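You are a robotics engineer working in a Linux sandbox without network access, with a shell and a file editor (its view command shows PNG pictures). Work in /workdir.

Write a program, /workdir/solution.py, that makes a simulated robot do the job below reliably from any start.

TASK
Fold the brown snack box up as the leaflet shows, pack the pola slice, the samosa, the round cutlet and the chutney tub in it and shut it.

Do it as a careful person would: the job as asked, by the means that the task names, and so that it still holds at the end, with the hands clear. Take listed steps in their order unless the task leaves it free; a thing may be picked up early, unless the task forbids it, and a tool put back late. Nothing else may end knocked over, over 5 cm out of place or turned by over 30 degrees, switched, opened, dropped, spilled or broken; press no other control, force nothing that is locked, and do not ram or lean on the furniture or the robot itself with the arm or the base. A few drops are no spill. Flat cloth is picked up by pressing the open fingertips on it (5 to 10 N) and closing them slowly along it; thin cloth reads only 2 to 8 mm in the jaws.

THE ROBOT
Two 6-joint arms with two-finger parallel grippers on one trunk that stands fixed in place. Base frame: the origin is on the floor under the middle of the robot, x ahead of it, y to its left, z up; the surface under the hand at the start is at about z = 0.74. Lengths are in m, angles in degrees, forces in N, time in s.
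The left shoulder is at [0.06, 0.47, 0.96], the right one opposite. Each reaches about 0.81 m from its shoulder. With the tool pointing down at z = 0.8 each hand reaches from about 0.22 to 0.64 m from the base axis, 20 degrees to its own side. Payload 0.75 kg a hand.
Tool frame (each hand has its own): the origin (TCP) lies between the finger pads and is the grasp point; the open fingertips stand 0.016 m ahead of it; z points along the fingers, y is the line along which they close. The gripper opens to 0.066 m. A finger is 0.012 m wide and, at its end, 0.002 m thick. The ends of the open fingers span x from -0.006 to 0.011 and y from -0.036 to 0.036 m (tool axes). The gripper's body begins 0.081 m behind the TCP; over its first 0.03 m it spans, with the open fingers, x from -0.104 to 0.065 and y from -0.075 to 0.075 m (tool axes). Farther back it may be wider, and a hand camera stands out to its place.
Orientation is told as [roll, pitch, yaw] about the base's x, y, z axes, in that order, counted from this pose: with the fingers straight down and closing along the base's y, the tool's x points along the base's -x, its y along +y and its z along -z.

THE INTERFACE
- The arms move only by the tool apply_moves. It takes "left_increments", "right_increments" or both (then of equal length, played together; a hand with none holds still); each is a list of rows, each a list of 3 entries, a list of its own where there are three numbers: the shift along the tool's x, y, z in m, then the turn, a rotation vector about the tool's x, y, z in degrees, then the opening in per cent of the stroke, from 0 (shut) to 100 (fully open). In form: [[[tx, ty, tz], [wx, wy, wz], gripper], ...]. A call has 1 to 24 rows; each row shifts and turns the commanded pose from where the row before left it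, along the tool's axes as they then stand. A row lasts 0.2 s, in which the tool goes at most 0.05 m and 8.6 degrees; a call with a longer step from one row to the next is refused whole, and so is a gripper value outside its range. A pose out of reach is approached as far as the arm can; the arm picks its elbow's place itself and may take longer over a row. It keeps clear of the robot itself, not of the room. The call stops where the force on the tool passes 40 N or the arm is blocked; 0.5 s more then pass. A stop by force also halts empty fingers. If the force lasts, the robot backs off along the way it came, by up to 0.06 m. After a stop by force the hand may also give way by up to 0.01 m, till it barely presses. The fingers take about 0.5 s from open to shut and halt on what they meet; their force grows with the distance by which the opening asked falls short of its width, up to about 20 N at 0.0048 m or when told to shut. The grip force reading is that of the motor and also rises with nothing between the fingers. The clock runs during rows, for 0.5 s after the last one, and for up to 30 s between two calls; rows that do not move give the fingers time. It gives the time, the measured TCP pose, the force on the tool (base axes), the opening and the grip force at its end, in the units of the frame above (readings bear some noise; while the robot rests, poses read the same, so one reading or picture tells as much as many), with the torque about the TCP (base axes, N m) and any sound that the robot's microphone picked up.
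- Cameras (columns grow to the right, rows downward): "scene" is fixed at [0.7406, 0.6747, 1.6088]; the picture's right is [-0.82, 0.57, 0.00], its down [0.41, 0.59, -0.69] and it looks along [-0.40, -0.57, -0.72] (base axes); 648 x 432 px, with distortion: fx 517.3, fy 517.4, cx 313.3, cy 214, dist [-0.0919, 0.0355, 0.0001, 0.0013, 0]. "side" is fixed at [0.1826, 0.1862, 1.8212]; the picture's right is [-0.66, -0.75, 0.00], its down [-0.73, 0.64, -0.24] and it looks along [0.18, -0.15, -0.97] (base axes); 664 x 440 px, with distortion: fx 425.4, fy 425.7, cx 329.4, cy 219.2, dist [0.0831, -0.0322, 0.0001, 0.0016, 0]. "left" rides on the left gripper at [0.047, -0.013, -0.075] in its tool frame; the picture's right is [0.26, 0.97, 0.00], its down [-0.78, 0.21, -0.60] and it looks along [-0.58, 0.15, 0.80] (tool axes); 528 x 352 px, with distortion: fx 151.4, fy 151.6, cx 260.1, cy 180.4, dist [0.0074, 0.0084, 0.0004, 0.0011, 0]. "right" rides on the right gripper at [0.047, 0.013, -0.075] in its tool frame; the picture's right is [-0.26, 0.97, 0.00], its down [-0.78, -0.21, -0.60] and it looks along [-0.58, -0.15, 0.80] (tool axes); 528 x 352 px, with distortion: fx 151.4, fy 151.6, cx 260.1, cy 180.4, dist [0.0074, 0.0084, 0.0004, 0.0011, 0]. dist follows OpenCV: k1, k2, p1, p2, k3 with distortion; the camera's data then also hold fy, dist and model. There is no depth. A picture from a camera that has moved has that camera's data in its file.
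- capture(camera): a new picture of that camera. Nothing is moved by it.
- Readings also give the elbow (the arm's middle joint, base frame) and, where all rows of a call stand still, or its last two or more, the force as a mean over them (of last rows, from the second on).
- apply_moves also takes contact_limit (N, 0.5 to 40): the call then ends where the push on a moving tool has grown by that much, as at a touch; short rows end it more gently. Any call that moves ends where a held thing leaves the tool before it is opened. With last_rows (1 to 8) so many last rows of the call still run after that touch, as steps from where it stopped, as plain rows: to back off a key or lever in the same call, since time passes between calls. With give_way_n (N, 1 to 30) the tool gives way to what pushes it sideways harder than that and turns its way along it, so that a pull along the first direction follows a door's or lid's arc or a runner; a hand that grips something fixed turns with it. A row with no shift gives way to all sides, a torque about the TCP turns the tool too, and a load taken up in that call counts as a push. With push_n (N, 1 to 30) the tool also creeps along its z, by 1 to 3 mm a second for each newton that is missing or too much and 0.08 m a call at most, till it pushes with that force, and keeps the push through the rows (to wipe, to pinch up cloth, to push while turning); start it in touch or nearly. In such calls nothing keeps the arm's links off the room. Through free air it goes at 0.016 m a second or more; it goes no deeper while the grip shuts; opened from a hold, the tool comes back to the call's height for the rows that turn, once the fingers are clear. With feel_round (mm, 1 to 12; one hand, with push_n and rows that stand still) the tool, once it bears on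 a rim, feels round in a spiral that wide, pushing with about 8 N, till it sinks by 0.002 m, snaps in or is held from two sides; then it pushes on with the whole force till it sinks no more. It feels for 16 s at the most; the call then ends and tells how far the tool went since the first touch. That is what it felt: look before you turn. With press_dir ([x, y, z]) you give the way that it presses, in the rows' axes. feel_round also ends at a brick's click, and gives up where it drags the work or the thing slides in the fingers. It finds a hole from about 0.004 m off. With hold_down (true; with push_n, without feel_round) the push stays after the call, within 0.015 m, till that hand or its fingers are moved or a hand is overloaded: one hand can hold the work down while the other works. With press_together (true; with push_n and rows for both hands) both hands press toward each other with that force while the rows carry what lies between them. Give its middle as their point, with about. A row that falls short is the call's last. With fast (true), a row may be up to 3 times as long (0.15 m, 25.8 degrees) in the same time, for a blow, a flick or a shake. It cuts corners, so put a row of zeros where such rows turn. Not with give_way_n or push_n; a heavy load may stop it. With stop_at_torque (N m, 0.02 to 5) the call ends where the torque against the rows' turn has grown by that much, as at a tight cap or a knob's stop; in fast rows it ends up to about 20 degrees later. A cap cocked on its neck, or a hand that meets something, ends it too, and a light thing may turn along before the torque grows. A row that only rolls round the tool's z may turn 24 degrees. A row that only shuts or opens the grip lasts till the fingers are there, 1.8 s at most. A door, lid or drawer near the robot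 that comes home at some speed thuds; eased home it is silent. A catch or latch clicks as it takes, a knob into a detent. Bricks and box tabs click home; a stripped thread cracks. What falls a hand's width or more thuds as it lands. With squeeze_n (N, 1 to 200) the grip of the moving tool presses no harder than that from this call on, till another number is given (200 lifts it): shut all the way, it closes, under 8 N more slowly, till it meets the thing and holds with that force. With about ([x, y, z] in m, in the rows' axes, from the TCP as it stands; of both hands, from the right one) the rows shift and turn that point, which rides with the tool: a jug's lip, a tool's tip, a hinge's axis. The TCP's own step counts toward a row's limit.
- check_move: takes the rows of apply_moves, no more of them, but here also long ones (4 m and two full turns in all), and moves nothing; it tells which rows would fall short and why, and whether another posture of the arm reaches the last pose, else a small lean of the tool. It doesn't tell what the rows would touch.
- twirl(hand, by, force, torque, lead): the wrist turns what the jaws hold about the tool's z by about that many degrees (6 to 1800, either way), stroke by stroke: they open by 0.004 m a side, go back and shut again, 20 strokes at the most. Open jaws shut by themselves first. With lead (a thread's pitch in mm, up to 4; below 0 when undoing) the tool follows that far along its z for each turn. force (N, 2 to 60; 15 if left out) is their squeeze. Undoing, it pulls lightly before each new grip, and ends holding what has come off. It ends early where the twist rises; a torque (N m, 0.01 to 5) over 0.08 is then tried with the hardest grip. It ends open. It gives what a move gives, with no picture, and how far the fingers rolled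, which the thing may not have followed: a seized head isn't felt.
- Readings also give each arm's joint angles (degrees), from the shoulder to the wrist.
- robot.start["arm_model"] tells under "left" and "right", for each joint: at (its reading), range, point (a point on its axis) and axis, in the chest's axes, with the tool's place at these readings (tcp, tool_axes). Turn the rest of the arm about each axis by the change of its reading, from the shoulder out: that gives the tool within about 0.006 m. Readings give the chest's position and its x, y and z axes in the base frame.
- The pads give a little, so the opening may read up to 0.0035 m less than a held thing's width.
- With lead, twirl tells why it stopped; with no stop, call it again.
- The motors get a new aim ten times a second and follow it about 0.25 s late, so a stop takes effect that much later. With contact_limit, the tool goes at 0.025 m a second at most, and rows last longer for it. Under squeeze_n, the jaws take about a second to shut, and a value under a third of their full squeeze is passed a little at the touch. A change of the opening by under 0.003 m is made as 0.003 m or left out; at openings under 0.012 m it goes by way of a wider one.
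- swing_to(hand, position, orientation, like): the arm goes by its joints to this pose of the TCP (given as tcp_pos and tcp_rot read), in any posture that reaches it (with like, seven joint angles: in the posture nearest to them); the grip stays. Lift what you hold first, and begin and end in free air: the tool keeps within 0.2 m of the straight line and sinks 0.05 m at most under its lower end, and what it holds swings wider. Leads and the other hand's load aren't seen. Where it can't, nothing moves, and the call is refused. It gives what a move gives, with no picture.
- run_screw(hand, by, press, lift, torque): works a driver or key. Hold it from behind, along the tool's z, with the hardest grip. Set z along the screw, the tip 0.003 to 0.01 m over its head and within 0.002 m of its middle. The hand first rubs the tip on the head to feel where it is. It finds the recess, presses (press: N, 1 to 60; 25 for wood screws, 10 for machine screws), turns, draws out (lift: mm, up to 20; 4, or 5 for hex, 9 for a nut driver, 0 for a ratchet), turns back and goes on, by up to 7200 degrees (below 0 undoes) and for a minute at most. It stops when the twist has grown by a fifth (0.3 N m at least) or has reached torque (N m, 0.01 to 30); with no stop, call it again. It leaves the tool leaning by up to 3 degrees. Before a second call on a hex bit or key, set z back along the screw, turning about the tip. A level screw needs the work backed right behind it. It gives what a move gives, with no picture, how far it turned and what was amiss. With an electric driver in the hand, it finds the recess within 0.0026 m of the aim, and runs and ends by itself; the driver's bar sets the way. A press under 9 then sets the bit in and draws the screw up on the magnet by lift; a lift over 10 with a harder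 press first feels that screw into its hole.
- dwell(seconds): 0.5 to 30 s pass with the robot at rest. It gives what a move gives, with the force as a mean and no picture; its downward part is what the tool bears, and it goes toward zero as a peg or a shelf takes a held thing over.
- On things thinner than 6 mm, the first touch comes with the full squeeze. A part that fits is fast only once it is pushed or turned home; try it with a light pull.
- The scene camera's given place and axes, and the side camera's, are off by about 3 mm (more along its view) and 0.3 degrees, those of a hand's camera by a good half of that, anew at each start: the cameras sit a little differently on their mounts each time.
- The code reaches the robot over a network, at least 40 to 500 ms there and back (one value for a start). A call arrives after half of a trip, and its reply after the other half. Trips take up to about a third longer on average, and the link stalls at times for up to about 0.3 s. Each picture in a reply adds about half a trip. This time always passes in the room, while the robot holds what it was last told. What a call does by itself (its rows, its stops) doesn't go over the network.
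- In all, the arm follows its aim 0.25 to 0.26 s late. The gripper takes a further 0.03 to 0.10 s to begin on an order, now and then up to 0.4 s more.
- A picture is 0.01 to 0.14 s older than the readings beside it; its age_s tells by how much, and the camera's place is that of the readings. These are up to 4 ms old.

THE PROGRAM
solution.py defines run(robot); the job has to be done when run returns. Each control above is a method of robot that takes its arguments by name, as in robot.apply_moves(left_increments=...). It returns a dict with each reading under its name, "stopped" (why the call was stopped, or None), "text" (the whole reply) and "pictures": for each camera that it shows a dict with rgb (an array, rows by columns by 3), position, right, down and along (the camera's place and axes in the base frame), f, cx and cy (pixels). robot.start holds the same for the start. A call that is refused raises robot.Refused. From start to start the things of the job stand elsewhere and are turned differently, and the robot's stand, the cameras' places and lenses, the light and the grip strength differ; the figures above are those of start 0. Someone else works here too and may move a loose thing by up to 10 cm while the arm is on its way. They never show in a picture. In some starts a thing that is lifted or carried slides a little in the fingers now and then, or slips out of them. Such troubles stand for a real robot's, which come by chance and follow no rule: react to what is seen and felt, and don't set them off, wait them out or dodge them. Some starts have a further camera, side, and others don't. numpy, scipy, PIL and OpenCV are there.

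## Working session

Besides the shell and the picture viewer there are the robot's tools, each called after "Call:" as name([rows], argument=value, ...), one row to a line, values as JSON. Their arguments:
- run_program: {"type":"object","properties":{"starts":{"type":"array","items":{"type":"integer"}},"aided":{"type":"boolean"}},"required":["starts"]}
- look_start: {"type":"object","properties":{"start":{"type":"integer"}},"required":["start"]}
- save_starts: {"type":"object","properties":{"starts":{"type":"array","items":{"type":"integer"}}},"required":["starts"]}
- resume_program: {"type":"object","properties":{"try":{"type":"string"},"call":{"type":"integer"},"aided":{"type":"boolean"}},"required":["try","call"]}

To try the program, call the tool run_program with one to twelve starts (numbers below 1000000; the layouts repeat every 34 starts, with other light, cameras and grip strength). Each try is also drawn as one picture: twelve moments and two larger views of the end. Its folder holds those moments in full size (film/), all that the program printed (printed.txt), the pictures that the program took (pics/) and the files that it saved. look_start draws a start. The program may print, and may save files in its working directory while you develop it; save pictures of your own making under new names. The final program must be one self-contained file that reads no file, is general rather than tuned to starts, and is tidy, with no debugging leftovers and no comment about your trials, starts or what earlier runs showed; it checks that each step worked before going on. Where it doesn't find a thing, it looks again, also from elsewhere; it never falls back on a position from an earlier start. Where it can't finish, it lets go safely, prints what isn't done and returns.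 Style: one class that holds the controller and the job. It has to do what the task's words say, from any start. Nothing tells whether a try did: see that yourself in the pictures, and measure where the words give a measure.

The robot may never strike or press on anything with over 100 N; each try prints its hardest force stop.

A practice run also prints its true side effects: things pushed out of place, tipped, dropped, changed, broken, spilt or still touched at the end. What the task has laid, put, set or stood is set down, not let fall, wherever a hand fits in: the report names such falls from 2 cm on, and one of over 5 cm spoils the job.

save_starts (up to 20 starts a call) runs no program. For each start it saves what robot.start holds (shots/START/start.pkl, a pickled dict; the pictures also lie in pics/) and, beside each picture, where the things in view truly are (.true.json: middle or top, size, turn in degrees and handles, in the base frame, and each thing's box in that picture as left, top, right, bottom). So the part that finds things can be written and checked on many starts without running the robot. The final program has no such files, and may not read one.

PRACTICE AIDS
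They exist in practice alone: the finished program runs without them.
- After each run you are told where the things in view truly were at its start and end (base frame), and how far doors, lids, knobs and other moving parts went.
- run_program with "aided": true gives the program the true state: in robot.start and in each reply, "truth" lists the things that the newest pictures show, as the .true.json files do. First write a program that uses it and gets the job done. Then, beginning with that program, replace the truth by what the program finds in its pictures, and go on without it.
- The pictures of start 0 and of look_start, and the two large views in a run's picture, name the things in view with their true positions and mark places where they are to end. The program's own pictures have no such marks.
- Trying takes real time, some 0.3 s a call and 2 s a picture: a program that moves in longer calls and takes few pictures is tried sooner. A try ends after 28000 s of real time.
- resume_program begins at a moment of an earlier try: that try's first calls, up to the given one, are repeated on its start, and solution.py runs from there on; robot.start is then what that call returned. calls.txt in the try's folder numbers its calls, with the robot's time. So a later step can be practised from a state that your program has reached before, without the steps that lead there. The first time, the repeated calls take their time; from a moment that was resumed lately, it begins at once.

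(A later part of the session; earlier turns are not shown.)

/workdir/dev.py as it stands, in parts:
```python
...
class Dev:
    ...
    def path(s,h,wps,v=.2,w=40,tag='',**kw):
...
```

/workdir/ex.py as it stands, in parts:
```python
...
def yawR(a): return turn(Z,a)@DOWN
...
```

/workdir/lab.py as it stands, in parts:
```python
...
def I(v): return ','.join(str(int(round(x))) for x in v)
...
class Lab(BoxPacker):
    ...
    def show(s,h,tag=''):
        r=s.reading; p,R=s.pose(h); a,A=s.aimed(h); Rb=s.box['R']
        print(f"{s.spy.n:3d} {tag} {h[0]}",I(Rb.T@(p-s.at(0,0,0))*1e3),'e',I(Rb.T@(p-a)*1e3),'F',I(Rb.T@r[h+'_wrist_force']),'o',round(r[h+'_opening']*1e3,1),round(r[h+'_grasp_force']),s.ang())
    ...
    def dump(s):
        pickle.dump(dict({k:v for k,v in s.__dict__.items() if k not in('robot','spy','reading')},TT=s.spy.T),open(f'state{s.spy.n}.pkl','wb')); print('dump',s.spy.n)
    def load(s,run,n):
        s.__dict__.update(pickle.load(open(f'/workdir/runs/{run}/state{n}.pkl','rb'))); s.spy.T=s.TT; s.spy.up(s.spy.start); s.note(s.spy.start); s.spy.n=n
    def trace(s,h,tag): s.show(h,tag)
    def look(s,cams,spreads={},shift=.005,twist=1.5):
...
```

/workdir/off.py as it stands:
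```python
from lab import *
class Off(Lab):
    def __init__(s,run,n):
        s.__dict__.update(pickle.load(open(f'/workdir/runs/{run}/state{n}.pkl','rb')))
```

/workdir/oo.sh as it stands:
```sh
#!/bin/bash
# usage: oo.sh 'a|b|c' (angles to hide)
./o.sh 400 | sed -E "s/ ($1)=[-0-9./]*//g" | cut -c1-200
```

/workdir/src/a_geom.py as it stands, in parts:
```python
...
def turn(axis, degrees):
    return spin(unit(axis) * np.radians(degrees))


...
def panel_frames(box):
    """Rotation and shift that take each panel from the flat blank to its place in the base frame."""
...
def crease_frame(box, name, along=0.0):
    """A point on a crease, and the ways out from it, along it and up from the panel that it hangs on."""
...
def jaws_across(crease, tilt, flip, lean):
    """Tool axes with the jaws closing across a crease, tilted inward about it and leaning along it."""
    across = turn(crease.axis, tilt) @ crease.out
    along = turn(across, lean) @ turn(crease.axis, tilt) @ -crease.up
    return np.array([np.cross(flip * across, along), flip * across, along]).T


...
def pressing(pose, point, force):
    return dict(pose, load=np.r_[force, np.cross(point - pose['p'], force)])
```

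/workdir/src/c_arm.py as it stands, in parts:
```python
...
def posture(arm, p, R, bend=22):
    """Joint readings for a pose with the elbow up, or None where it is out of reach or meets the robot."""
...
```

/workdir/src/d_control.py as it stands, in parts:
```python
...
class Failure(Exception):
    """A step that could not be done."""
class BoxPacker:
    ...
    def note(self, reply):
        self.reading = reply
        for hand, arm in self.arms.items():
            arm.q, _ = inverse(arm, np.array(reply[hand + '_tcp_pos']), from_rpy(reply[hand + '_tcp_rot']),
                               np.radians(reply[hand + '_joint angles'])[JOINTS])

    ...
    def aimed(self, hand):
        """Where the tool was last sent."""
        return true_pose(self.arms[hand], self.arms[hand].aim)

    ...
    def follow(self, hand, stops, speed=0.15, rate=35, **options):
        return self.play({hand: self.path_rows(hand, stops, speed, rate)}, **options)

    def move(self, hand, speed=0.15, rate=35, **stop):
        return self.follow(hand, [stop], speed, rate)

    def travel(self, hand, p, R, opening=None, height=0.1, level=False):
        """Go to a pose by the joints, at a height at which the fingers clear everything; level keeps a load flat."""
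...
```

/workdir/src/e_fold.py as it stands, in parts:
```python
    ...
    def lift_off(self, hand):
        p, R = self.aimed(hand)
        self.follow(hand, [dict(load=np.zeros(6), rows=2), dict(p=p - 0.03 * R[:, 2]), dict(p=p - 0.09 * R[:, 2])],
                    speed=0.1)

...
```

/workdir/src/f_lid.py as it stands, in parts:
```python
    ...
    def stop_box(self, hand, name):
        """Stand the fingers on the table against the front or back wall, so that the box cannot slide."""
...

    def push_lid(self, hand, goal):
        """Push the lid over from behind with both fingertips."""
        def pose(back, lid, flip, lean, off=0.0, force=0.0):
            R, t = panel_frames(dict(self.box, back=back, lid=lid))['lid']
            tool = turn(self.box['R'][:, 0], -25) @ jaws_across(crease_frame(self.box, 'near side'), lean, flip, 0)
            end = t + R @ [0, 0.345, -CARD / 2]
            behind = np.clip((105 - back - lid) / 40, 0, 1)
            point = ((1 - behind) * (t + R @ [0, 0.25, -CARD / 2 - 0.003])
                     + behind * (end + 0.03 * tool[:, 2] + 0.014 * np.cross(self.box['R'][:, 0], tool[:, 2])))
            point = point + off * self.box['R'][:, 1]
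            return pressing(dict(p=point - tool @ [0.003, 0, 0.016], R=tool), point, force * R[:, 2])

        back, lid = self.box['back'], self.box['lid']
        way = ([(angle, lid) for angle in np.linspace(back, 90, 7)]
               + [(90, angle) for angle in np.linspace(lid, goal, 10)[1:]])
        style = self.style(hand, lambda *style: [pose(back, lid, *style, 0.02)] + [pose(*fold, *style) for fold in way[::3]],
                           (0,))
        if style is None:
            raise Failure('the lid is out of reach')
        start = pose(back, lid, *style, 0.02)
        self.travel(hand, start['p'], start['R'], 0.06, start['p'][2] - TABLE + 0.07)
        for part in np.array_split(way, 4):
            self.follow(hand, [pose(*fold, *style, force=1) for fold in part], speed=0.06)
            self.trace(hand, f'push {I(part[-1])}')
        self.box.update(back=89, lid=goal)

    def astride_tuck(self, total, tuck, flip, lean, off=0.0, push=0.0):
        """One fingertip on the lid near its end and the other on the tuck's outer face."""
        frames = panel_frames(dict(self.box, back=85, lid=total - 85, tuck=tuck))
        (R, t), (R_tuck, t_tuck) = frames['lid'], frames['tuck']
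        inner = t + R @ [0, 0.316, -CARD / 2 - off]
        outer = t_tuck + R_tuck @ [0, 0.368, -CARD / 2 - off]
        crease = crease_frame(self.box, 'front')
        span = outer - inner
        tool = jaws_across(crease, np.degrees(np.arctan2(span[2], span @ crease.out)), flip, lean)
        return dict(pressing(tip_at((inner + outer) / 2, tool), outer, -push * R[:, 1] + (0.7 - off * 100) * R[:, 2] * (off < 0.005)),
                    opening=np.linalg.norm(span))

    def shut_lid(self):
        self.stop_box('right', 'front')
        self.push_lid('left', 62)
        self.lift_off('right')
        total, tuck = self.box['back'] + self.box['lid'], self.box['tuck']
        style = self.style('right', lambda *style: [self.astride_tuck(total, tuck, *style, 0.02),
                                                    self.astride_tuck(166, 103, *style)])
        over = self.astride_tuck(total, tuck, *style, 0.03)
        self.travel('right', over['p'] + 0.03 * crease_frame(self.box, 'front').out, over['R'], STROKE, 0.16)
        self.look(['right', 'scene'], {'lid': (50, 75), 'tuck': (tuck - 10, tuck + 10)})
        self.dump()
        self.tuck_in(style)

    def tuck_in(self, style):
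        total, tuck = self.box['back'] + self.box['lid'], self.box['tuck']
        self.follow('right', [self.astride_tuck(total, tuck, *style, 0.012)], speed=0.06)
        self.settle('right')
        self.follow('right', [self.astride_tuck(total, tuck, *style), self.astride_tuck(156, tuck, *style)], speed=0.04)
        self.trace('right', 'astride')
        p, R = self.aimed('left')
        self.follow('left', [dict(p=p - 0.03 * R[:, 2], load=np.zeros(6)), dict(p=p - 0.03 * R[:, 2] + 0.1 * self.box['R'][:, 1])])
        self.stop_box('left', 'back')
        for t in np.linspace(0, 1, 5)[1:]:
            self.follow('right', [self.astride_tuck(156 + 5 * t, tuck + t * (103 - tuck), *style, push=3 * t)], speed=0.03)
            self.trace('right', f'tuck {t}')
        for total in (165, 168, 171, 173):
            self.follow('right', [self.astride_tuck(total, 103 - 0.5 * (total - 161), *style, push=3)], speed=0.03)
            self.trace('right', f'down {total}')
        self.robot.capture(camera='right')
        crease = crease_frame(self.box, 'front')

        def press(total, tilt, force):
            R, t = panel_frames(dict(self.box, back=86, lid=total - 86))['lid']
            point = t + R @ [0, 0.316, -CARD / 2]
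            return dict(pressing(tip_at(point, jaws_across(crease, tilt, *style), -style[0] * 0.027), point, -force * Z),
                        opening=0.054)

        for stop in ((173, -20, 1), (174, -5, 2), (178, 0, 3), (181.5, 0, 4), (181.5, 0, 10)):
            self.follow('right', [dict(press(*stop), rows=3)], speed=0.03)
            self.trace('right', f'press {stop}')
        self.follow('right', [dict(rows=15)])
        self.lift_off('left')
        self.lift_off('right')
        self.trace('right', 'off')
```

View /workdir/start0/pics/000_scene.png

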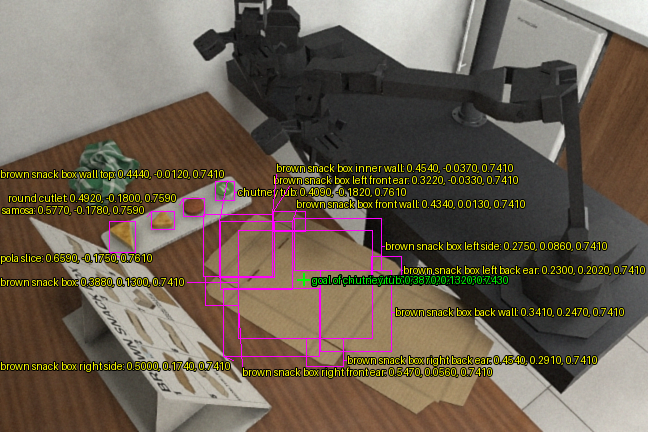

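```bash
cd /workdir; cat o.sh; ls runs/059_start3 runs/059_start3/film; ./oo.sh 'front|top|inner|ns|fs|nfe|ffe|nbe|fbe' | tail -42; ls v | head -80
```

```text
#!/bin/bash
r=$(ls -d runs/* | tail -1); cat $r/out.txt | cut -c1-${1:-330}
runs/059_start3:
calls.txt
film
film.png
fit058_0.jpg
fit059_0.jpg
fit060_0.jpg
fit061_0.jpg
fit062_0.jpg
fit063_0.jpg
fit063_1.jpg
fit064_0.jpg
fit064_1.jpg
fit065_0.jpg
fit065_1.jpg
fit066_0.jpg
fit066_1.jpg
out.txt
pics
printed.txt
solution.py
state594.pkl
state609.pkl
state740.pkl
state754.pkl

runs/059_start3/film:
00_0s.png
01_55s.png
02_145s.png
03_238s.png
04_371s.png
05_573s.png
06_874s.png
07_1078s.png
08_1204s.png
09_1254s.png
10_1373s.png
11_1410s.png
639 off r 34,6,88 e -2,1,-1 F -1,0,-2 o 49.9 0 T[0.377, 0.053] -1 back=32.4 tuck=53.8 nw=88.4 fw=94.3
644 seen pola slice namespace(score=0.787858247756958, p=array([0.418, 0.086, 0.743]), yaw=88, inside=np.True_) r 18,5,97 e 1,0,0 F -4,-4,0 o 65.9 0 T[0.377, 0.053] -1 back=32.4 tuck=53.8 nw=88.4 fw=9
652 seen samosa namespace(score=0.7624189257621765, p=array([ 0.434, -0.226,  0.75 ]), yaw=32, inside=np.False_) r 54,-280,112 e 2,1,2 F -4,-2,1 o 65.9 0 T[0.377, 0.053] -1 back=32.4 tuck=53.8 nw=88.4
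657 again (array([0.002, 0.001, 0.   ]), 7, 0.7640154957771301) r 61,-287,66 e -1,-1,0 F 6,2,-3 o 65.9 0 T[0.377, 0.053] -1 back=32.4 tuck=53.8 nw=88.4 fw=94.3
663 down r 64,-286,28 e 0,-1,1 F -6,-3,1 o 65.9 0 T[0.377, 0.053] -1 back=32.4 tuck=53.8 nw=88.4 fw=94.3
664 grip r 65,-285,26 e 1,0,0 F -3,-2,2 o 45.0 4 T[0.377, 0.053] -1 back=32.4 tuck=53.8 nw=88.4 fw=94.3
666 over r -43,27,76 e -3,-2,-3 F 4,7,-3 o 45.0 3 T[0.377, 0.053] -1 back=32.4 tuck=53.8 nw=88.4 fw=94.3
672 set r -36,36,38 e 4,7,20 F -7,-9,19 o 45.0 4 T[0.38, 0.057] 0 back=32.1 tuck=53.8 nw=88.4 fw=94.3
674 off r -34,12,84 e 0,0,-3 F 0,1,-4 o 56.0 0 T[0.38, 0.058] 0 back=32.0 tuck=53.8 nw=88.4 fw=94.3
679 seen samosa namespace(score=0.8999032378196716, p=array([0.346, 0.098, 0.743]), yaw=80, inside=np.True_) r -45,32,102 e 2,0,1 F -4,-9,-1 o 66.0 0 T[0.38, 0.058] 0 back=32.0 tuck=53.8 nw=88.4 fw=94
683 seen round cutlet namespace(score=0.8391826748847961, p=array([ 0.508, -0.252,  0.75 ]), yaw=0, inside=np.False_) r 124,-307,110 e 4,0,0 F 6,2,-1 o 66.0 0 T[0.38, 0.058] 0 back=32.0 tuck=53.8 nw=8
686 again (array([0.002, 0.001, 0.   ]), 0, 0.8555079102516174) r 133,-310,68 e 0,0,-1 F 6,3,-2 o 66.0 0 T[0.38, 0.058] 0 back=32.0 tuck=53.8 nw=88.4 fw=94.3
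691 down r 136,-308,30 e 0,0,2 F 0,0,1 o 66.0 0 T[0.38, 0.058] 0 back=32.0 tuck=53.8 nw=88.4 fw=94.3
692 grip r 135,-309,27 e -1,0,-1 F 1,0,2 o 48.8 2 T[0.38, 0.058] 0 back=32.0 tuck=53.8 nw=88.4 fw=94.3
694 over r 35,-44,82 e -2,-1,0 F -4,-5,1 o 48.8 2 T[0.38, 0.058] 0 back=32.0 tuck=53.8 nw=88.4 fw=94.3
698 set r 39,-42,21 e 2,1,2 F -4,-3,3 o 48.2 4 T[0.38, 0.058] 0 back=32.0 tuck=53.8 nw=88.4 fw=94.3
700 off r 35,-55,90 e 0,-1,-2 F -1,-1,-3 o 59.3 0 T[0.382, 0.056] 0 back=31.8 tuck=53.8 nw=88.4 fw=94.3
705 seen round cutlet namespace(score=0.9247499704360962, p=array([0.42 , 0.014, 0.743]), yaw=0, inside=np.True_) r 27,-52,101 e 2,-2,0 F -5,-7,0 o 66.0 0 T[0.382, 0.056] 0 back=31.8 tuck=53.8 nw=88.4
709 seen chutney tub namespace(score=0.8739174604415894, p=array([ 0.588, -0.278,  0.75 ]), yaw=0, inside=np.False_) r 206,-336,103 e 2,-4,-7 F -3,-1,-1 o 66.0 0 T[0.382, 0.056] 0 back=31.8 lid=-1.6 t
714 again None r 212,-331,70 e 1,0,0 F 8,3,-2 o 66.0 0 T[0.382, 0.056] 0 back=31.8 lid=-1.6 tuck=53.8 nw=88.4 fw=94.3
718 seen chutney tub namespace(score=0.8837558031082153, p=array([ 0.562, -0.262,  0.75 ]), yaw=0, inside=np.False_) r 180,-315,110 e 1,1,0 F 7,3,-1 o 66.0 0 T[0.382, 0.056] 0 back=31.8 lid=-1.6 tuck=
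723 again (array([0., 0., 0.]), 0, 0.9053187966346741) r 185,-316,70 e 0,0,0 F 7,3,-1 o 66.0 0 T[0.382, 0.056] 0 back=31.8 lid=-1.6 tuck=53.8 nw=88.4 fw=94.3
725 down r 185,-316,32 e 0,0,2 F 1,1,1 o 66.0 0 T[0.382, 0.056] 0 back=31.8 lid=-1.6 tuck=53.8 nw=88.4 fw=94.3
726 grip r 183,-317,29 e -2,-2,-1 F -4,-2,1 o 43.4 5 T[0.382, 0.056] 0 back=31.8 lid=-1.6 tuck=53.8 nw=88.4 fw=94.3
728 over r -41,-38,82 e -4,1,-1 F -4,-7,0 o 43.4 5 T[0.382, 0.056] 0 back=31.8 lid=-1.6 tuck=53.8 nw=88.4 fw=94.3
732 set r -36,-40,23 e 0,-1,1 F -2,-2,5 o 43.4 5 T[0.382, 0.056] 0 back=31.8 lid=-1.6 tuck=53.8 nw=88.4 fw=94.3
734 off r -37,-41,95 e 0,-2,-1 F 0,0,-2 o 54.4 0 T[0.382, 0.056] 0 back=31.8 lid=-1.6 tuck=53.8 nw=88.4 fw=94.3
738 seen chutney tub namespace(score=0.8329460024833679, p=array([0.346, 0.014, 0.743]), yaw=0, inside=np.True_) r -37,-44,102 e 2,-3,-1 F 4,6,-2 o 66.0 0 T[0.382, 0.056] 0 back=31.8 lid=-1.6 tuck=53.
740 fit65 267 0.88 d [ 4.5 -1.4] 0.2 back=32/32 lid=-2/-2 tuck=58/54 nw=84/88 fw=93/94
   off near wing 84.05725798639199 88.4
dump 740
SHUT
745 stop r -1,-111,18 e -1,1,0 F -1,-3,14 o 59.8 0 T[0.382, 0.056] 0 back=31.8 lid=-1.6 tuck=53.8 nw=88.4 fw=94.3
747 push 61,-2 l 0,236,193 e 0,0,2 F 0,0,-2 o 60.0 0 T[0.382, 0.056] 0 back=31.8 lid=2.0 tuck=53.9 nw=88.4 fw=94.3
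748 push 90,5 l 0,104,178 e 0,1,0 F -4,3,0 o 60.0 0 T[0.382, 0.056] 0 back=90.5 lid=7.5 tuck=53.9 nw=88.4 fw=94.3
749 push 90,34 l 2,62,148 e 2,3,-1 F -3,4,2 o 60.0 0 T[0.381, 0.054] 0 back=90.6 lid=32.1 tuck=53.9 nw=88.4 fw=94.3
750 push 90,62 l 6,30,120 e 6,6,6 F -3,8,9 o 60.2 1 T[0.386, 0.051] 1 back=90.6 lid=54.6 tuck=-28.6 nw=88.4 fw=94.3
   reseed
754 fit66 318 0.89 d [4.4 1.9] 0.4 back=84/84 lid=69/69 tuck=-62/-63 nw=88/88 fw=93/94
   scan lid 68.0 34.0 -18.0 true 68.9
   scan tuck 54.0 10.0 2.0 true -62.6
dump 754
a.png
b.png
blank.png
o.txt
```

```bash
cd /workdir; python3 -c "
import json,glob
f=glob.glob('shots/3/pics/*scene.true.json')[0]
d=json.load(open(f))
print([k for k in d])
for t in d['things']:
    if any(w in t['name'] for w in ('lid','back wall','goal','leaflet')) or t['name']=='brown snack box': print(t)
"; grep -l "tuck=9" runs/05*/out.txt; tail -12 runs/058_start3/out.txt | cut -c1-260; ls pics | head
```

```text
['time_s', 'things']
{'name': 'brown snack box', 'centre': [0.351, 0.113, 0.741], 'size': [0.193, 0.203, 0.003], 'yaw': 0.0, 'tilt': 0, 'foot_top_z': [0.74, 0.743], 'box': [179, 195, 319, 312]}
{'name': 'brown snack box back wall', 'centre': [0.351, 0.239, 0.741], 'moves': 'turns', 'axis': [1.0, -0.01, 0.0], 'pivot': [0.351, 0.215, 0.741], 'now': -0.0, 'shut_open': [90.0, 0.0], 'box': [163, 184, 246, 253]}
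runs/050_start3/out.txt
runs/052_start3/out.txt
runs/054_start3/out.txt
runs/055_start3/out.txt
runs/056_start3/out.txt
runs/057_start3/out.txt
runs/058_start3/out.txt
runs/059_start3/out.txt
778 up l 1,-9,78 e 1,0,-1 F 0,1,-2 o 60.0 0 T[0.38, 0.055] 0 front=89.6 top=77.9 inner=101.0 back=89.6 lid=85.0 tuck=98.5 ns=89.9 fs=89.4 nfe=89.6 ffe=89.6 nbe=89.5 fbe=89.7 nw=88.8 fw=96.2
779 fwd l 27,-56,77 e 27,24,-2 F -6,19,3 o 60.0 1 T[0.381, 0.054] 0 front=89.5 top=77.9 inner=101.0 back=90.2 lid=86.1 tuck=98.5 ns=89.9 fs=89.4 nfe=89.6 ffe=89.6 nbe=89.5 fbe=89.7 nw=88.8 fw=96.1
780 press5 l 25,-58,61 e 25,22,-6 F 3,10,5 o 59.9 0 T[0.379, 0.053] 0 front=89.5 top=77.9 inner=101.0 back=90.5 lid=91.6 tuck=98.7 ns=89.9 fs=89.4 nfe=89.6 ffe=89.6 nbe=89.5 fbe=89.7 nw=88.8 fw=96.1
781 press12 l 17,-63,60 e 17,16,-7 F 2,5,12 o 60.0 0 T[0.372, 0.05] 0 front=89.6 top=77.9 inner=101.0 back=90.6 lid=91.6 tuck=98.9 ns=89.9 fs=89.4 nfe=89.6 ffe=89.6 nbe=89.5 fbe=89.7 nw=88.8 fw=96.1
782 press20 l 17,-63,60 e 17,16,-7 F 3,5,19 o 60.0 0 T[0.372, 0.05] 0 front=89.6 top=77.9 inner=101.0 back=90.6 lid=91.6 tuck=99.1 ns=89.9 fs=89.4 nfe=89.6 ffe=89.6 nbe=89.5 fbe=89.7 nw=88.8 fw=96.1
785 dwell l 17,-63,60 e 17,16,-7 F 3,5,19 o 60.0 0 T[0.372, 0.051] 0 front=89.6 top=77.9 inner=101.0 back=90.6 lid=91.7 tuck=102.0 ns=89.9 fs=89.4 nfe=89.6 ffe=89.6 nbe=89.5 fbe=90.3 nw=88.8 fw=96.1
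786 up l 13,-65,75 e 13,15,-12 F 3,2,-6 o 60.0 0 T[0.371, 0.054] -1 front=89.6 top=77.9 inner=101.0 back=88.6 lid=88.7 tuck=98.7 ns=89.9 fs=89.4 nfe=89.6 ffe=89.6 nbe=89.5 fbe=89.7 nw=88.8 fw=96.1
787 up l 0,-79,266 e 0,0,-2 F -4,6,-1 o 60.0 0 T[0.37, 0.056] 0 front=89.6 top=77.9 inner=101.1 back=88.6 lid=58.3 tuck=98.6 ns=89.9 fs=89.4 nfe=89.6 ffe=89.6 nbe=89.6 fbe=88.2 nw=88.8 fw=96.1
790 dwell l -2,124,317 e -1,4,0 F 2,-2,0 o 60.0 0 T[0.37, 0.056] 0 front=89.5 top=77.9 inner=101.1 back=88.6 lid=58.3 tuck=98.6 ns=89.9 fs=89.4 nfe=89.6 ffe=89.6 nbe=89.6 fbe=88.2 nw=88.8 fw=96.1
```

```bash
cd /workdir; python3 - <<'E'
import re
s=open('src/f_lid.py').read()
a=s.index("    def push_lid(self"); b=s.index("    def astride_tuck(")
s=s[:a]+'''    def push_lid(self, goal):
        """Push the lid over from behind with the left hand, while the right one keeps the box from sliding."""
        def pose(back, lid, flip, lean, off=0.0, force=0.0):
            R, t = panel_frames(dict(self.box, back=back, lid=lid))['lid']
            tool = turn(self.box['R'][:, 0], -25) @ jaws_across(crease_frame(self.box, 'near side'), lean, flip, 0)
            end = t + R @ [0, 0.345, -CARD / 2]
            behind = np.clip((105 - back - lid) / 40, 0, 1)
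            point = ((1 - behind) * (t + R @ [0, 0.25, -CARD / 2 - 0.003])
                     + behind * (end + 0.03 * tool[:, 2] + 0.014 * np.cross(self.box['R'][:, 0], tool[:, 2])))
            point = point + off * self.box['R'][:, 1]
            return pressing(dict(p=point - tool @ [0.003, 0, 0.016], R=tool), point, force * R[:, 2])

        back, lid = self.box['back'], self.box['lid']
        rising = [(angle, lid) for angle in np.linspace(back, 90, 7)] + [(90, angle) for angle in np.linspace(lid, 28, 5)[1:]]
        sinking = [(90, angle) for angle in np.linspace(28, goal, 7)[1:]]
        style = self.style('left', lambda *style: [pose(back, lid, *style, 0.02)]
                           + [pose(*fold, *style) for fold in (rising + sinking)[1::3]], (0,))
        if style is None:
            raise Failure('the lid is out of reach')
        self.stop_box('right', 'front')
        start = pose(back, lid, *style, 0.02)
        self.travel('left', start['p'], start['R'], 0.06, start['p'][2] - TABLE + 0.07)
        self.follow('left', [pose(*fold, *style, force=1) for fold in rising], speed=0.06)
        self.trace('left', 'risen')
        self.lift_off('right')
        p, R = self.aimed('right')
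        self.move('right', p=p - 0.1 * self.box['R'][:, 1])
        for part in np.array_split(sinking, 2):
            self.follow('left', [pose(*fold, *style, force=1) for fold in part], speed=0.06)
            self.trace('left', f'push {I(part[-1])}')
        self.follow('left', [dict(rows=12)])
        self.follow('left', [pose(*fold, *style) for fold in sinking[::-1]] + [pose(90, 28, *style, 0.07)], speed=0.08)
        self.trace('left', 'off')
        self.box.update(back=87, lid=0.7 * goal)

'''+s[b:]
a=s.index("    def shut_lid(self"); b=s.index("    def tuck_in(")
s=s[:a]+'''    def shut_lid(self):
        self.push_lid(66)
        self.look(['left', 'scene'], {'lid': (30, 70)})
        self.stop_box('left', 'back')
        total, tuck = self.box['back'] + self.box['lid'], self.box['tuck']
        style = self.style('right', lambda *style: [self.astride_tuck(total, tuck, *style, 0.02),
                                                    self.astride_tuck(166, 103, *style)])
        over = self.astride_tuck(total, tuck, *style, 0.03)
        self.travel('right', over['p'] + 0.03 * crease_frame(self.box, 'front').out, over['R'], STROKE, 0.22)
        self.look(['right', 'scene'], {'lid': (30, 70), 'tuck': (tuck - 10, tuck + 10)})
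        self.style_=style
        self.dump()
        self.tuck_in(style)

'''+s[b:]
s=s.replace('''        p, R = self.aimed('left')
        self.follow('left', [dict(p=p - 0.03 * R[:, 2], load=np.zeros(6)), dict(p=p - 0.03 * R[:, 2] + 0.1 * self.box['R'][:, 1])])
        self.stop_box('left', 'back')
''','')
s=s.replace("self.follow('right', [self.astride_tuck(total, tuck, *style), self.astride_tuck(156, tuck, *style)], speed=0.04)",
"self.follow('right', [self.astride_tuck(angle, tuck, *style) for angle in np.linspace(total, 156, 4)], speed=0.04)")
open('src/f_lid.py','w').write(s)
E
cat > solution.py <<'E'
import sys; sys.path.insert(0,'/workdir')
from ex import *
def run(robot):
    s=Lab(robot,'059_start3',740)
    s.shut_lid()
    s.travel('right',np.array([.35,-.3,.95]),yawR(0),STROKE,.2); s.travel('left',np.array([.25,.5,1.0]),yawR(0),STROKE,.25)
    s.robot.capture(camera='scene'); s.show('left'); s.note(s.spy.dwell(seconds=20)); s.robot.capture(camera='scene'); s.show('left')
E
```

```text
(no output)
```

Call:
resume_program(try="059_start3", call=740, aided=true)

```text
start 3: the program crashed; ended at 1420 s after 22 calls; force stops 0; side effects: snack box lid is still touched; picture: runs/060_start3/film.png
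truly, at the start (base frame, m): brown snack box middle [0.351, 0.113, 0.741], turned 0.0 degrees; pola slice middle [0.344, -0.199, 0.761], turned 71.0 degrees; brown snack box inside top [0.351, 0.115, 0.743], turned 0.0 degrees; samosa middle [0.422, -0.225, 0.759], turned 71.0 degrees; round cutlet middle [0.502, -0.253, 0.759], turned -109.0 degrees; chutney tub middle [0.58, -0.28, 0.761], turned 71.0 degrees; brown snack box front wall middle [0.35, -0.012, 0.741], turned to -0.0 degrees (shut 90.0, open 0.0); brown snack box wall top middle [0.35, -0.04, 0.741], turned to -0.0 degrees (shut 90.0, open 0.0); brown snack box left side middle [0.23, 0.114, 0.741], turned to 0.0 degrees (shut 90.0, open 0.0); brown snack box right side middle [0.471, 0.113, 0.741], turned to 0.0 degrees (shut 90.0, open 0.0); brown snack box inner wall middle [0.35, -0.067, 0.741], turned to 0.0 degrees (shut 90.0, open 0.0); brown snack box left front ear middle [0.23, -0.013, 0.741], turned to -0.0 degrees (shut 90.0, open 0.0); brown snack box right front ear middle [0.471, -0.015, 0.741], turned to -0.0 degrees (shut 90.0, open 0.0); brown snack box back wall middle [0.351, 0.239, 0.741], turned to -0.0 degrees (shut 90.0, open 0.0); small white board middle [0.462, -0.239, 0.745], turned 71.0 degrees; brown snack box left back ear middle [0.231, 0.239, 0.741], turned to 0.0 degrees (shut 90.0, open 0.0)
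truly, at the end (base frame, m): brown snack box middle [0.384, 0.027, 0.741], turned 0.0 degrees; pola slice middle [0.418, 0.073, 0.754], turned -91.0 degrees; brown snack box inside top [0.384, 0.029, 0.743], turned 0.0 degrees; samosa middle [0.345, 0.075, 0.752], turned -11.0 degrees; round cutlet middle [0.418, -0.014, 0.752], turned 176.0 degrees; chutney tub middle [0.341, -0.013, 0.754], turned 14.0 degrees; brown snack box back wall middle [0.384, 0.141, 0.762], turned to 58.2 degrees (shut 90.0, open 0.0); brown snack box left back ear middle [0.315, 0.125, 0.765], turned to 90.6 degrees (shut 90.0, open 0.0); brown snack box right back ear middle [0.454, 0.124, 0.766], turned to 90.9 degrees (shut 90.0, open 0.0); brown snack box lid middle [0.384, 0.143, 0.878], turned to 38.4 degrees (shut 90.0, open 0.0); small white board middle [0.462, -0.239, 0.745], turned 71.0 degrees; brown snack box wall top middle [0.383, -0.072, 0.79], turned to 78.0 degrees (shut 90.0, open 0.0); brown snack box front wall middle [0.383, -0.075, 0.766], turned to 89.5 degrees (shut 90.0, open 0.0); brown snack box inner wall middle [0.383, -0.068, 0.767], turned to 101.0 degrees (shut 90.0, open 0.0); brown snack box left lid wing middle [0.292, 0.124, 0.879], turned to 88.4 degrees (shut 90.0, open 0.0); brown snack box right lid wing middle [0.475, 0.123, 0.879], turned to 94.2 degrees (shut 90.0, open 0.0)
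truly, parts that move: brown snack box front wall turns from 90 (shut) to 0 (open) degrees: -0 at the start, -0 to 90.6 on the way, 89.5 at the end; brown snack box wall top turns from 90 (shut) to 0 (open) degrees: -0 at the start, -0 to 78.8 on the way, 78 at the end; brown snack box left side turns from 90 (shut) to 0 (open) degrees: 0 at the start, 0 to 90.2 on the way, 90 at the end; brown snack box right side turns from 90 (shut) to 0 (open) degrees: 0 at the start, 0 to 89.7 on the way, 89.3 at the end; brown snack box inner wall turns from 90 (shut) to 0 (open) degrees: 0 at the start, 0 to 101.6 on the way, 101 at the end; brown snack box left front ear turns from 90 (shut) to 0 (open) degrees: -0 at the start, -0 to -0 on the way, -0 at the end; brown snack box right front ear turns from 90 (shut) to 0 (open) degrees: -0 at the start, -0 to -0 on the way, -0 at the end; brown snack box back wall turns from 90 (shut) to 0 (open) degrees: -0 at the start, -0.3 to 90.6 on the way, 58.2 at the end
Traceback (most recent call last):
  File "solution.py", line 5, in run
    s.shut_lid()
    ~~~~~~~~~~^^
  File "<string>", line 1253, in shut_lid
TypeError: Value after * must be an iterable, not NoneType
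```

```bash
cd /workdir; ./oo.sh 'front|top|inner|ns|fs|nfe|ffe|nbe|fbe'
```

```text
746 stop r 0,-111,17 e 0,1,0 F -2,-2,13 o 60.4 2 T[0.382, 0.056] 0 back=31.8 lid=-1.6 tuck=53.8 nw=88.4 fw=94.3
749 risen l 1,72,152 e 1,4,-2 F -3,4,0 o 60.0 0 T[0.382, 0.054] 0 back=90.6 lid=26.1 tuck=53.9 nw=88.4 fw=94.3
752 push 90,47 l 1,43,135 e 1,2,0 F -3,3,1 o 60.0 0 T[0.382, 0.048] 1 back=90.5 lid=42.8 tuck=53.9 nw=88.4 fw=94.3
753 push 90,66 l 1,22,108 e 1,1,0 F -3,3,1 o 59.9 0 T[0.382, 0.048] 1 back=90.5 lid=62.2 tuck=53.9 nw=88.4 fw=94.3
755 off l 0,140,152 e 0,2,-1 F 2,-2,0 o 60.0 0 T[0.382, 0.048] 1 back=54.6 lid=35.9 tuck=53.9 nw=88.4 fw=94.3
757 fit66 209 0.85 d [3.2 1.4] -0.6 back=56/55 lid=35/36 tuck=50/54 nw=85/88 fw=95/94
   scan lid 36.0 40.0 -12.0 true 35.9
   off tuck 49.88388897512061 53.9
762 stop l 1,117,16 e 1,-1,1 F -1,3,15 o 60.0 0 T[0.384, 0.027] 0 back=58.2 lid=38.4 tuck=53.9 nw=88.4 fw=94.2
```

```bash
cd /workdir; python3 - <<'E'
s=open('src/f_lid.py').read()
a=s.index("        self.follow('left', [dict(rows=12)])"); b=s.index("    def astride_tuck(")
s=s[:a]+'''        self.box.update(back=90, lid=goal - 4)

'''+s[b:]
a=s.index("    def shut_lid(self"); b=s.index("    def tuck_in(")
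s=s[:a]+'''    def shut_lid(self):
        self.push_lid(68)
        total, tuck = self.box['back'] + self.box['lid'], self.box['tuck']
        style = self.style('right', lambda *style: [self.astride_tuck(total, tuck, *style, 0.02),
                                                    self.astride_tuck(166, 103, *style)])
        over = self.astride_tuck(total, tuck, *style, 0.03)
        self.travel('right', over['p'] + 0.03 * crease_frame(self.box, 'front').out, over['R'], STROKE, 0.16)
        self.look(['right', 'scene'], {'lid': (50, 75), 'tuck': (tuck - 10, tuck + 10)})
        self.style_=style
        self.dump()
        self.tuck_in(style)

'''+s[b:]
s=s.replace('''        self.trace('right', 'astride')
''','''        self.trace('right', 'astride')
        p, R = self.aimed('left')
        self.follow('left', [dict(p=p - 0.03 * R[:, 2], load=np.zeros(6)), dict(p=p - 0.03 * R[:, 2] + 0.1 * self.box['R'][:, 1])])
        self.trace('left', 'away')
        self.stop_box('left', 'back')
''')
s=s.replace("np.linspace(total, 156, 4)","np.linspace(total, 158, 4)").replace("156 + 5 * t","158 + 3 * t")
open('src/f_lid.py','w').write(s)
E
```

```text
(no output)
```

Call:
resume_program(try="059_start3", call=740, aided=true)

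```text
start 3: the program crashed; ended at 1433 s after 33 calls; force stops 0; side effects: snack box back is still touched; snack box flap is still touched; picture: runs/061_start3/film.png
truly, at the start (base frame, m): brown snack box middle [0.351, 0.113, 0.741], turned 0.0 degrees; pola slice middle [0.344, -0.199, 0.761], turned 71.0 degrees; brown snack box inside top [0.351, 0.115, 0.743], turned 0.0 degrees; samosa middle [0.422, -0.225, 0.759], turned 71.0 degrees; round cutlet middle [0.502, -0.253, 0.759], turned -109.0 degrees; chutney tub middle [0.58, -0.28, 0.761], turned 71.0 degrees; brown snack box front wall middle [0.35, -0.012, 0.741], turned to -0.0 degrees (shut 90.0, open 0.0); brown snack box wall top middle [0.35, -0.04, 0.741], turned to -0.0 degrees (shut 90.0, open 0.0); brown snack box left side middle [0.23, 0.114, 0.741], turned to 0.0 degrees (shut 90.0, open 0.0); brown snack box right side middle [0.471, 0.113, 0.741], turned to 0.0 degrees (shut 90.0, open 0.0); brown snack box inner wall middle [0.35, -0.067, 0.741], turned to 0.0 degrees (shut 90.0, open 0.0); brown snack box left front ear middle [0.23, -0.013, 0.741], turned to -0.0 degrees (shut 90.0, open 0.0); brown snack box right front ear middle [0.471, -0.015, 0.741], turned to -0.0 degrees (shut 90.0, open 0.0); brown snack box back wall middle [0.351, 0.239, 0.741], turned to -0.0 degrees (shut 90.0, open 0.0); small white board middle [0.462, -0.239, 0.745], turned 71.0 degrees; brown snack box left back ear middle [0.231, 0.239, 0.741], turned to 0.0 degrees (shut 90.0, open 0.0)
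truly, at the end (base frame, m): brown snack box middle [0.381, 0.047, 0.741], turned 0.0 degrees; pola slice middle [0.415, 0.091, 0.754], turned -90.0 degrees; brown snack box inside top [0.381, 0.049, 0.743], turned 0.0 degrees; samosa middle [0.342, 0.094, 0.752], turned -10.0 degrees; round cutlet middle [0.416, 0.005, 0.752], turned 176.0 degrees; chutney tub middle [0.339, 0.004, 0.754], turned 14.0 degrees; brown snack box back wall middle [0.381, 0.15, 0.766], turned to 86.6 degrees (shut 90.0, open 0.0); brown snack box lid flap middle [0.381, -0.039, 0.8], turned to 99.3 degrees (shut 90.0, open 0.0); brown snack box wall top middle [0.381, -0.051, 0.79], turned to 78.0 degrees (shut 90.0, open 0.0); brown snack box inner wall middle [0.381, -0.047, 0.767], turned to 101.0 degrees (shut 90.0, open 0.0); brown snack box front wall middle [0.381, -0.055, 0.766], turned to 89.5 degrees (shut 90.0, open 0.0); brown snack box right back ear middle [0.451, 0.146, 0.766], turned to 89.3 degrees (shut 90.0, open 0.0); brown snack box left back ear middle [0.311, 0.146, 0.765], turned to 89.4 degrees (shut 90.0, open 0.0); brown snack box lid middle [0.381, 0.056, 0.804], turned to 84.5 degrees (shut 90.0, open 0.0); brown snack box left lid wing middle [0.289, 0.05, 0.786], turned to 88.4 degrees (shut 90.0, open 0.0); brown snack box right lid wing middle [0.472, 0.05, 0.786], turned to 92.8 degrees (shut 90.0, open 0.0)
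truly, parts that move: brown snack box front wall turns from 90 (shut) to 0 (open) degrees: -0 at the start, -0 to 89.5 on the way, 89.5 at the end; brown snack box wall top turns from 90 (shut) to 0 (open) degrees: -0 at the start, -0 to 78 on the way, 78 at the end; brown snack box left side turns from 90 (shut) to 0 (open) degrees: 0 at the start, 0 to 90.1 on the way, 90 at the end; brown snack box right side turns from 90 (shut) to 0 (open) degrees: 0 at the start, 0 to 89.3 on the way, 89.3 at the end; brown snack box inner wall turns from 90 (shut) to 0 (open) degrees: 0 at the start, 0 to 101 on the way, 101 at the end; brown snack box left front ear turns from 90 (shut) to 0 (open) degrees: -0 at the start, -0 to -0 on the way, -0 at the end; brown snack box right front ear turns from 90 (shut) to 0 (open) degrees: -0 at the start, -0 to -0 on the way, -0 at the end; brown snack box back wall turns from 90 (shut) to 0 (open) degrees: -0 at the start, -0 to 90.6 on the way, 86.6 at the end
Traceback (most recent call last):
  File "solution.py", line 5, in run
    s.shut_lid()
    ~~~~~~~~~~^^
  File "<string>", line 1253, in shut_lid
  File "<string>", line 1269, in tuck_in
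  File "<string>", line 738, in follow
  File "<string>", line 732, in path_rows
lab.Failure: the right arm cannot reach [ 0.385 -0.034  0.812]
```

```bash
cd /workdir; ./oo.sh 'front|top|inner|ns|fs|nfe|ffe|nbe|fbe'
```

```text
747 stop r 0,-111,18 e 0,1,0 F -3,-2,13 o 60.1 1 T[0.382, 0.056] 0 back=31.8 lid=-1.6 tuck=53.8 nw=88.4 fw=94.3
750 risen l 2,72,153 e 2,4,-1 F -5,5,1 o 60.0 0 T[0.382, 0.054] 0 back=90.6 lid=26.2 tuck=53.8 nw=88.4 fw=94.3
753 push 90,48 l 2,41,133 e 2,2,0 F -3,4,2 o 59.9 0 T[0.382, 0.048] 0 back=90.5 lid=44.0 tuck=53.8 nw=88.4 fw=94.3
754 push 90,68 l 2,21,105 e 2,2,1 F -2,2,2 o 60.0 0 T[0.382, 0.048] 0 back=90.5 lid=63.7 tuck=53.8 nw=88.4 fw=94.3
757 fit66 195 0.88 d [5.6 2.3] 0.4 back=91/90 lid=64/64 tuck=55/54 nw=85/88 fw=94/94
   scan lid 65.0 38.0 -13.0 true 64.3
   scan tuck 57.0 33.0 13.0 true 53.8
dump 757
759 astride r -2,-73,128 e 1,0,1 F 4,6,0 o 48.1 0 T[0.381, 0.048] 0 back=90.4 lid=67.5 tuck=55.1 nw=88.4 fw=94.3
760 away l 0,139,134 e 1,2,2 F 4,-3,-1 o 60.0 0 T[0.381, 0.048] 0 back=90.4 lid=67.5 tuck=55.1 nw=88.4 fw=94.3
766 stop l 2,118,16 e 2,0,1 F -1,3,16 o 60.1 0 T[0.381, 0.047] 0 back=90.1 lid=67.4 tuck=56.1 nw=88.4 fw=94.2
767 tuck 0.25 r -2,-74,124 e 1,0,1 F 5,5,0 o 45.2 1 T[0.381, 0.047] 0 back=85.2 lid=73.9 tuck=60.2 nw=88.4 fw=94.2
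768 tuck 0.5 r -2,-74,119 e 1,0,0 F 4,3,0 o 42.5 1 T[0.381, 0.047] 0 back=85.2 lid=74.7 tuck=74.6 nw=88.4 fw=94.0
769 tuck 0.75 r -2,-74,115 e 1,0,0 F 4,2,1 o 38.8 1 T[0.381, 0.047] 0 back=85.3 lid=75.2 tuck=87.5 nw=88.4 fw=93.9
770 tuck 1.0 r -2,-75,111 e 1,-1,1 F 5,1,0 o 35.2 2 T[0.381, 0.047] 0 back=85.4 lid=75.9 tuck=97.7 nw=88.4 fw=93.7
771 down 165 r -2,-78,98 e 1,0,0 F 1,-3,3 o 35.2 1 T[0.381, 0.047] 0 back=85.9 lid=79.3 tuck=98.4 nw=88.4 fw=93.2
772 down 168 r -2,-80,89 e 1,0,0 F 1,-3,3 o 35.2 2 T[0.381, 0.047] 0 back=86.3 lid=82.0 tuck=99.0 nw=88.4 fw=93.0
773 down 171 r -2,-82,79 e 1,1,0 F 2,-2,3 o 35.0 2 T[0.381, 0.047] 0 back=86.6 lid=84.5 tuck=99.3 nw=88.4 fw=92.8
```

```bash
cd /workdir; cat > t12.py <<'E'
from off import *
s=Off('061_start3',757)
arm=s.arms['right']; print(s.style_, np.degrees(arm.limits).T)
for tot,tk in ((154,54),(158,54),(161,103),(166,100),(171,98),(173,97)):
    for st in ((1,0),(-1,0),(1,10),(-1,10),(1,-10),(-1,-10)):
        P=s.astride_tuck(tot,tk,*st); q=posture(arm,P['p'],P['R'])
        print(tot,tk,st,None if q is None else I(np.degrees(q)),end=' | ')
    print()
E
python3 t12.py
```

```text
(1, 0) [[-175. -104.    2. -175. -105. -175.]
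 [ 175.   70.  178.  175.  126.  175.]]
154 54 (1, 0) 54,47,50,0,85,-128 | 154 54 (-1, 0) 54,48,48,0,87,52 | 154 54 (1, 10) 57,42,60,-9,75,-123 | 154 54 (-1, 10) 56,43,58,-9,76,57 | 154 54 (1, -10) 51,54,37,8,98,-130 | 154 54 (-1, -10) 51,56,34,8,99,50 | 
158 54 (1, 0) 53,43,60,2,77,-129 | 158 54 (-1, 0) 52,44,58,2,78,50 | 158 54 (1, 10) 56,39,68,-7,67,-123 | 158 54 (-1, 10) 55,40,66,-7,68,56 | 158 54 (1, -10) 50,49,49,10,88,-133 | 158 54 (-1, -10) 50,50,47,10,89,47 | 
161 103 (1, 0) 47,34,86,29,45,-154 | 161 103 (-1, 0) 46,34,85,29,46,26 | 161 103 (1, 10) 50,30,93,20,32,-145 | 161 103 (-1, 10) 49,31,91,21,33,35 | 161 103 (1, -10) 44,38,79,34,58,-158 | 161 103 (-1, -10) 44,39,77,34,59,22 | 
166 100 (1, 0) 45,34,91,38,40,-163 | 166 100 (-1, 0) 45,35,89,38,41,17 | 166 100 (1, 10) 48,31,97,32,27,-157 | 166 100 (-1, 10) 48,31,96,32,28,23 | 166 100 (1, -10) 43,38,83,40,54,-166 | 166 100 (-1, -10) 42,39,82,40,54,14 | 
171 98 (1, 0) None | 171 98 (-1, 0) 43,36,93,49,37,5 | 171 98 (1, 10) None | 171 98 (-1, 10) 46,33,99,51,23,5 | 171 98 (1, -10) None | 171 98 (-1, -10) 41,40,85,48,51,5 | 
173 97 (1, 0) None | 173 97 (-1, 0) 43,36,94,54,36,0 | 173 97 (1, 10) None | 173 97 (-1, 10) 46,33,100,59,23,-4 | 173 97 (1, -10) None | 173 97 (-1, -10) 40,40,86,51,50,2 | 
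```

```bash
cd /workdir; python3 - <<'E'
s=open('src/f_lid.py').read()
s=s.replace("self.astride_tuck(166, 103, *style)])","self.astride_tuck(161, 103, *style), self.astride_tuck(173, 100, *style)])")
s=s.replace("for total in (165, 168, 171, 173):","for total in (165, 168, 171):")
s=s.replace("for stop in ((173, -20, 1), (174, -5, 2),","for stop in ((172, -25, 1), (174, -10, 2),")
open('src/f_lid.py','w').write(s)
E
```

```text
(no output)
```

Call:
resume_program(try="059_start3", call=740, aided=true)

```text
start 3: the program ran to its end; ended at 1477 s after 45 calls; force stops 0; side effects: none; picture: runs/062_start3/film.png
truly, at the start (base frame, m): brown snack box middle [0.351, 0.113, 0.741], turned 0.0 degrees; pola slice middle [0.344, -0.199, 0.761], turned 71.0 degrees; brown snack box inside top [0.351, 0.115, 0.743], turned 0.0 degrees; samosa middle [0.422, -0.225, 0.759], turned 71.0 degrees; round cutlet middle [0.502, -0.253, 0.759], turned -109.0 degrees; chutney tub middle [0.58, -0.28, 0.761], turned 71.0 degrees; brown snack box front wall middle [0.35, -0.012, 0.741], turned to -0.0 degrees (shut 90.0, open 0.0); brown snack box wall top middle [0.35, -0.04, 0.741], turned to -0.0 degrees (shut 90.0, open 0.0); brown snack box left side middle [0.23, 0.114, 0.741], turned to 0.0 degrees (shut 90.0, open 0.0); brown snack box right side middle [0.471, 0.113, 0.741], turned to 0.0 degrees (shut 90.0, open 0.0); brown snack box inner wall middle [0.35, -0.067, 0.741], turned to 0.0 degrees (shut 90.0, open 0.0); brown snack box left front ear middle [0.23, -0.013, 0.741], turned to -0.0 degrees (shut 90.0, open 0.0); brown snack box right front ear middle [0.471, -0.015, 0.741], turned to -0.0 degrees (shut 90.0, open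 0.0); brown snack box back wall middle [0.351, 0.239, 0.741], turned to -0.0 degrees (shut 90.0, open 0.0); small white board middle [0.462, -0.239, 0.745], turned 71.0 degrees; brown snack box left back ear middle [0.231, 0.239, 0.741], turned to 0.0 degrees (shut 90.0, open 0.0)
truly, at the end (base frame, m): brown snack box middle [0.382, 0.03, 0.741], turned 1.0 degrees; pola slice middle [0.416, 0.076, 0.754], turned -90.0 degrees; brown snack box inside top [0.382, 0.031, 0.743], turned 1.0 degrees; samosa middle [0.343, 0.078, 0.752], turned -10.0 degrees; round cutlet middle [0.417, -0.012, 0.752], turned 176.0 degrees; chutney tub middle [0.339, -0.013, 0.754], turned 14.0 degrees; small white board middle [0.462, -0.239, 0.745], turned 71.0 degrees; brown snack box wall top middle [0.383, -0.069, 0.79], turned to 78.0 degrees (shut 90.0, open 0.0); brown snack box front wall middle [0.383, -0.072, 0.766], turned to 89.5 degrees (shut 90.0, open 0.0); brown snack box inner wall middle [0.383, -0.065, 0.767], turned to 101.0 degrees (shut 90.0, open 0.0); brown snack box lid flap middle [0.383, -0.061, 0.769], turned to 86.9 degrees (shut 90.0, open 0.0); green napkin middle [0.588, -0.464, 0.763], its own corners [[0.603, -0.467, 0.741], [0.621, -0.36, 0.741], [0.556, -0.395, 0.754], [0.571, -0.583, 0.741]], 23% lying open; brown snack box lid middle [0.381, 0.037, 0.789], turned to 92.8 degrees (shut 90.0, open 0.0); brown snack box left side middle [0.285, 0.028, 0.766], turned to 90.0 degrees (shut 90.0, open 0.0); brown snack box left lid wing middle [0.289, 0.032, 0.77], turned to 88.4 degrees (shut 90.0, open 0.0); brown snack box right lid wing middle [0.473, 0.035, 0.77], turned to 92.9 degrees (shut 90.0, open 0.0)
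truly, parts that move: brown snack box front wall turns from 90 (shut) to 0 (open) degrees: -0 at the start, -0 to 90.5 on the way, 89.5 at the end; brown snack box wall top turns from 90 (shut) to 0 (open) degrees: -0 at the start, -0 to 78 on the way, 78 at the end; brown snack box left side turns from 90 (shut) to 0 (open) degrees: 0 at the start, 0 to 90.1 on the way, 90 at the end; brown snack box right side turns from 90 (shut) to 0 (open) degrees: 0 at the start, 0 to 89.3 on the way, 89.3 at the end; brown snack box inner wall turns from 90 (shut) to 0 (open) degrees: 0 at the start, 0 to 101 on the way, 101 at the end; brown snack box left front ear turns from 90 (shut) to 0 (open) degrees: -0 at the start, -0 to -0 on the way, -0 at the end; brown snack box right front ear turns from 90 (shut) to 0 (open) degrees: -0 at the start, -0 to -0 on the way, -0 at the end; brown snack box back wall turns from 90 (shut) to 0 (open) degrees: -0 at the start, -0 to 90.6 on the way, 87.4 at the end
```

```bash
cd /workdir; ./oo.sh 'front|top|inner|ns|fs|nfe|ffe|nbe|fbe' | tail -16
```

```text
764 stop l 3,117,16 e 3,-1,1 F -3,1,16 o 60.0 0 T[0.382, 0.048] 1 back=89.7 lid=69.0 tuck=55.3 nw=88.4 fw=94.2
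765 tuck 0.25 r 5,-76,122 e 2,-2,-1 F 4,5,0 o 44.2 0 T[0.382, 0.048] 1 back=85.4 lid=74.8 tuck=57.8 nw=88.4 fw=94.2
766 tuck 0.5 r 5,-76,118 e 2,-2,-1 F 5,3,0 o 41.5 1 T[0.382, 0.048] 1 back=85.3 lid=75.6 tuck=71.2 nw=88.4 fw=94.1
767 tuck 0.75 r 5,-77,113 e 2,-2,-1 F 4,2,0 o 38.9 2 T[0.382, 0.048] 1 back=85.4 lid=76.3 tuck=83.6 nw=88.4 fw=93.9
768 tuck 1.0 r 5,-76,109 e 2,-2,-2 F 4,0,0 o 35.4 2 T[0.382, 0.049] 1 back=85.5 lid=77.0 tuck=95.8 nw=88.4 fw=93.7
769 down 165 r 5,-79,97 e 2,0,-2 F 0,-3,3 o 35.4 2 T[0.382, 0.049] 1 back=86.0 lid=80.3 tuck=97.4 nw=88.4 fw=93.2
770 down 168 r 5,-82,88 e 2,-1,-1 F 2,-3,2 o 35.2 1 T[0.382, 0.049] 1 back=86.4 lid=82.8 tuck=95.6 nw=88.4 fw=93.0
771 down 171 r 5,-84,78 e 2,-2,-1 F 1,-2,3 o 35.2 2 T[0.382, 0.049] 1 back=86.7 lid=85.5 tuck=93.0 nw=88.4 fw=92.9
773 press (172, -25, 1) r 4,-91,76 e 1,0,-1 F -4,-3,1 o 54.0 0 T[0.381, 0.032] 1 back=86.7 lid=85.5 tuck=90.4 nw=88.4 fw=92.9
774 press (174, -10, 2) r 5,-91,79 e 2,-2,0 F -3,-3,2 o 54.5 1 T[0.381, 0.029] 1 back=86.8 lid=86.1 tuck=90.3 nw=88.4 fw=92.9
775 press (178, 0, 3) r 4,-92,69 e 1,-4,-4 F -5,-5,2 o 54.2 0 T[0.381, 0.029] 1 back=87.3 lid=91.8 tuck=87.7 nw=88.4 fw=92.9
776 press (181.5, 0, 4) r 4,-91,66 e 1,-2,4 F -1,-1,14 o 54.6 1 T[0.381, 0.029] 1 back=87.4 lid=92.7 tuck=87.1 nw=88.4 fw=92.9
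777 press (181.5, 0, 10) r 4,-91,66 e 1,-2,4 F -2,-3,18 o 54.5 1 T[0.381, 0.029] 1 back=87.4 lid=92.7 tuck=87.1 nw=88.4 fw=92.9
780 off r 4,-90,150 e 1,-2,-2 F 0,0,-1 o 54.2 0 T[0.382, 0.03] 1 back=87.4 lid=92.8 tuck=86.9 nw=88.4 fw=92.9
783  l -132,450,263 e 1,0,3 F 2,0,2 o 66.0 0 T[0.382, 0.03] 1 back=87.4 lid=92.8 tuck=86.9 nw=88.4 fw=92.9
785  l -134,450,263 e -1,0,3 F 1,0,0 o 66.0 0 T[0.382, 0.03] 1 back=87.4 lid=92.8 tuck=86.9 nw=88.4 fw=92.9
```

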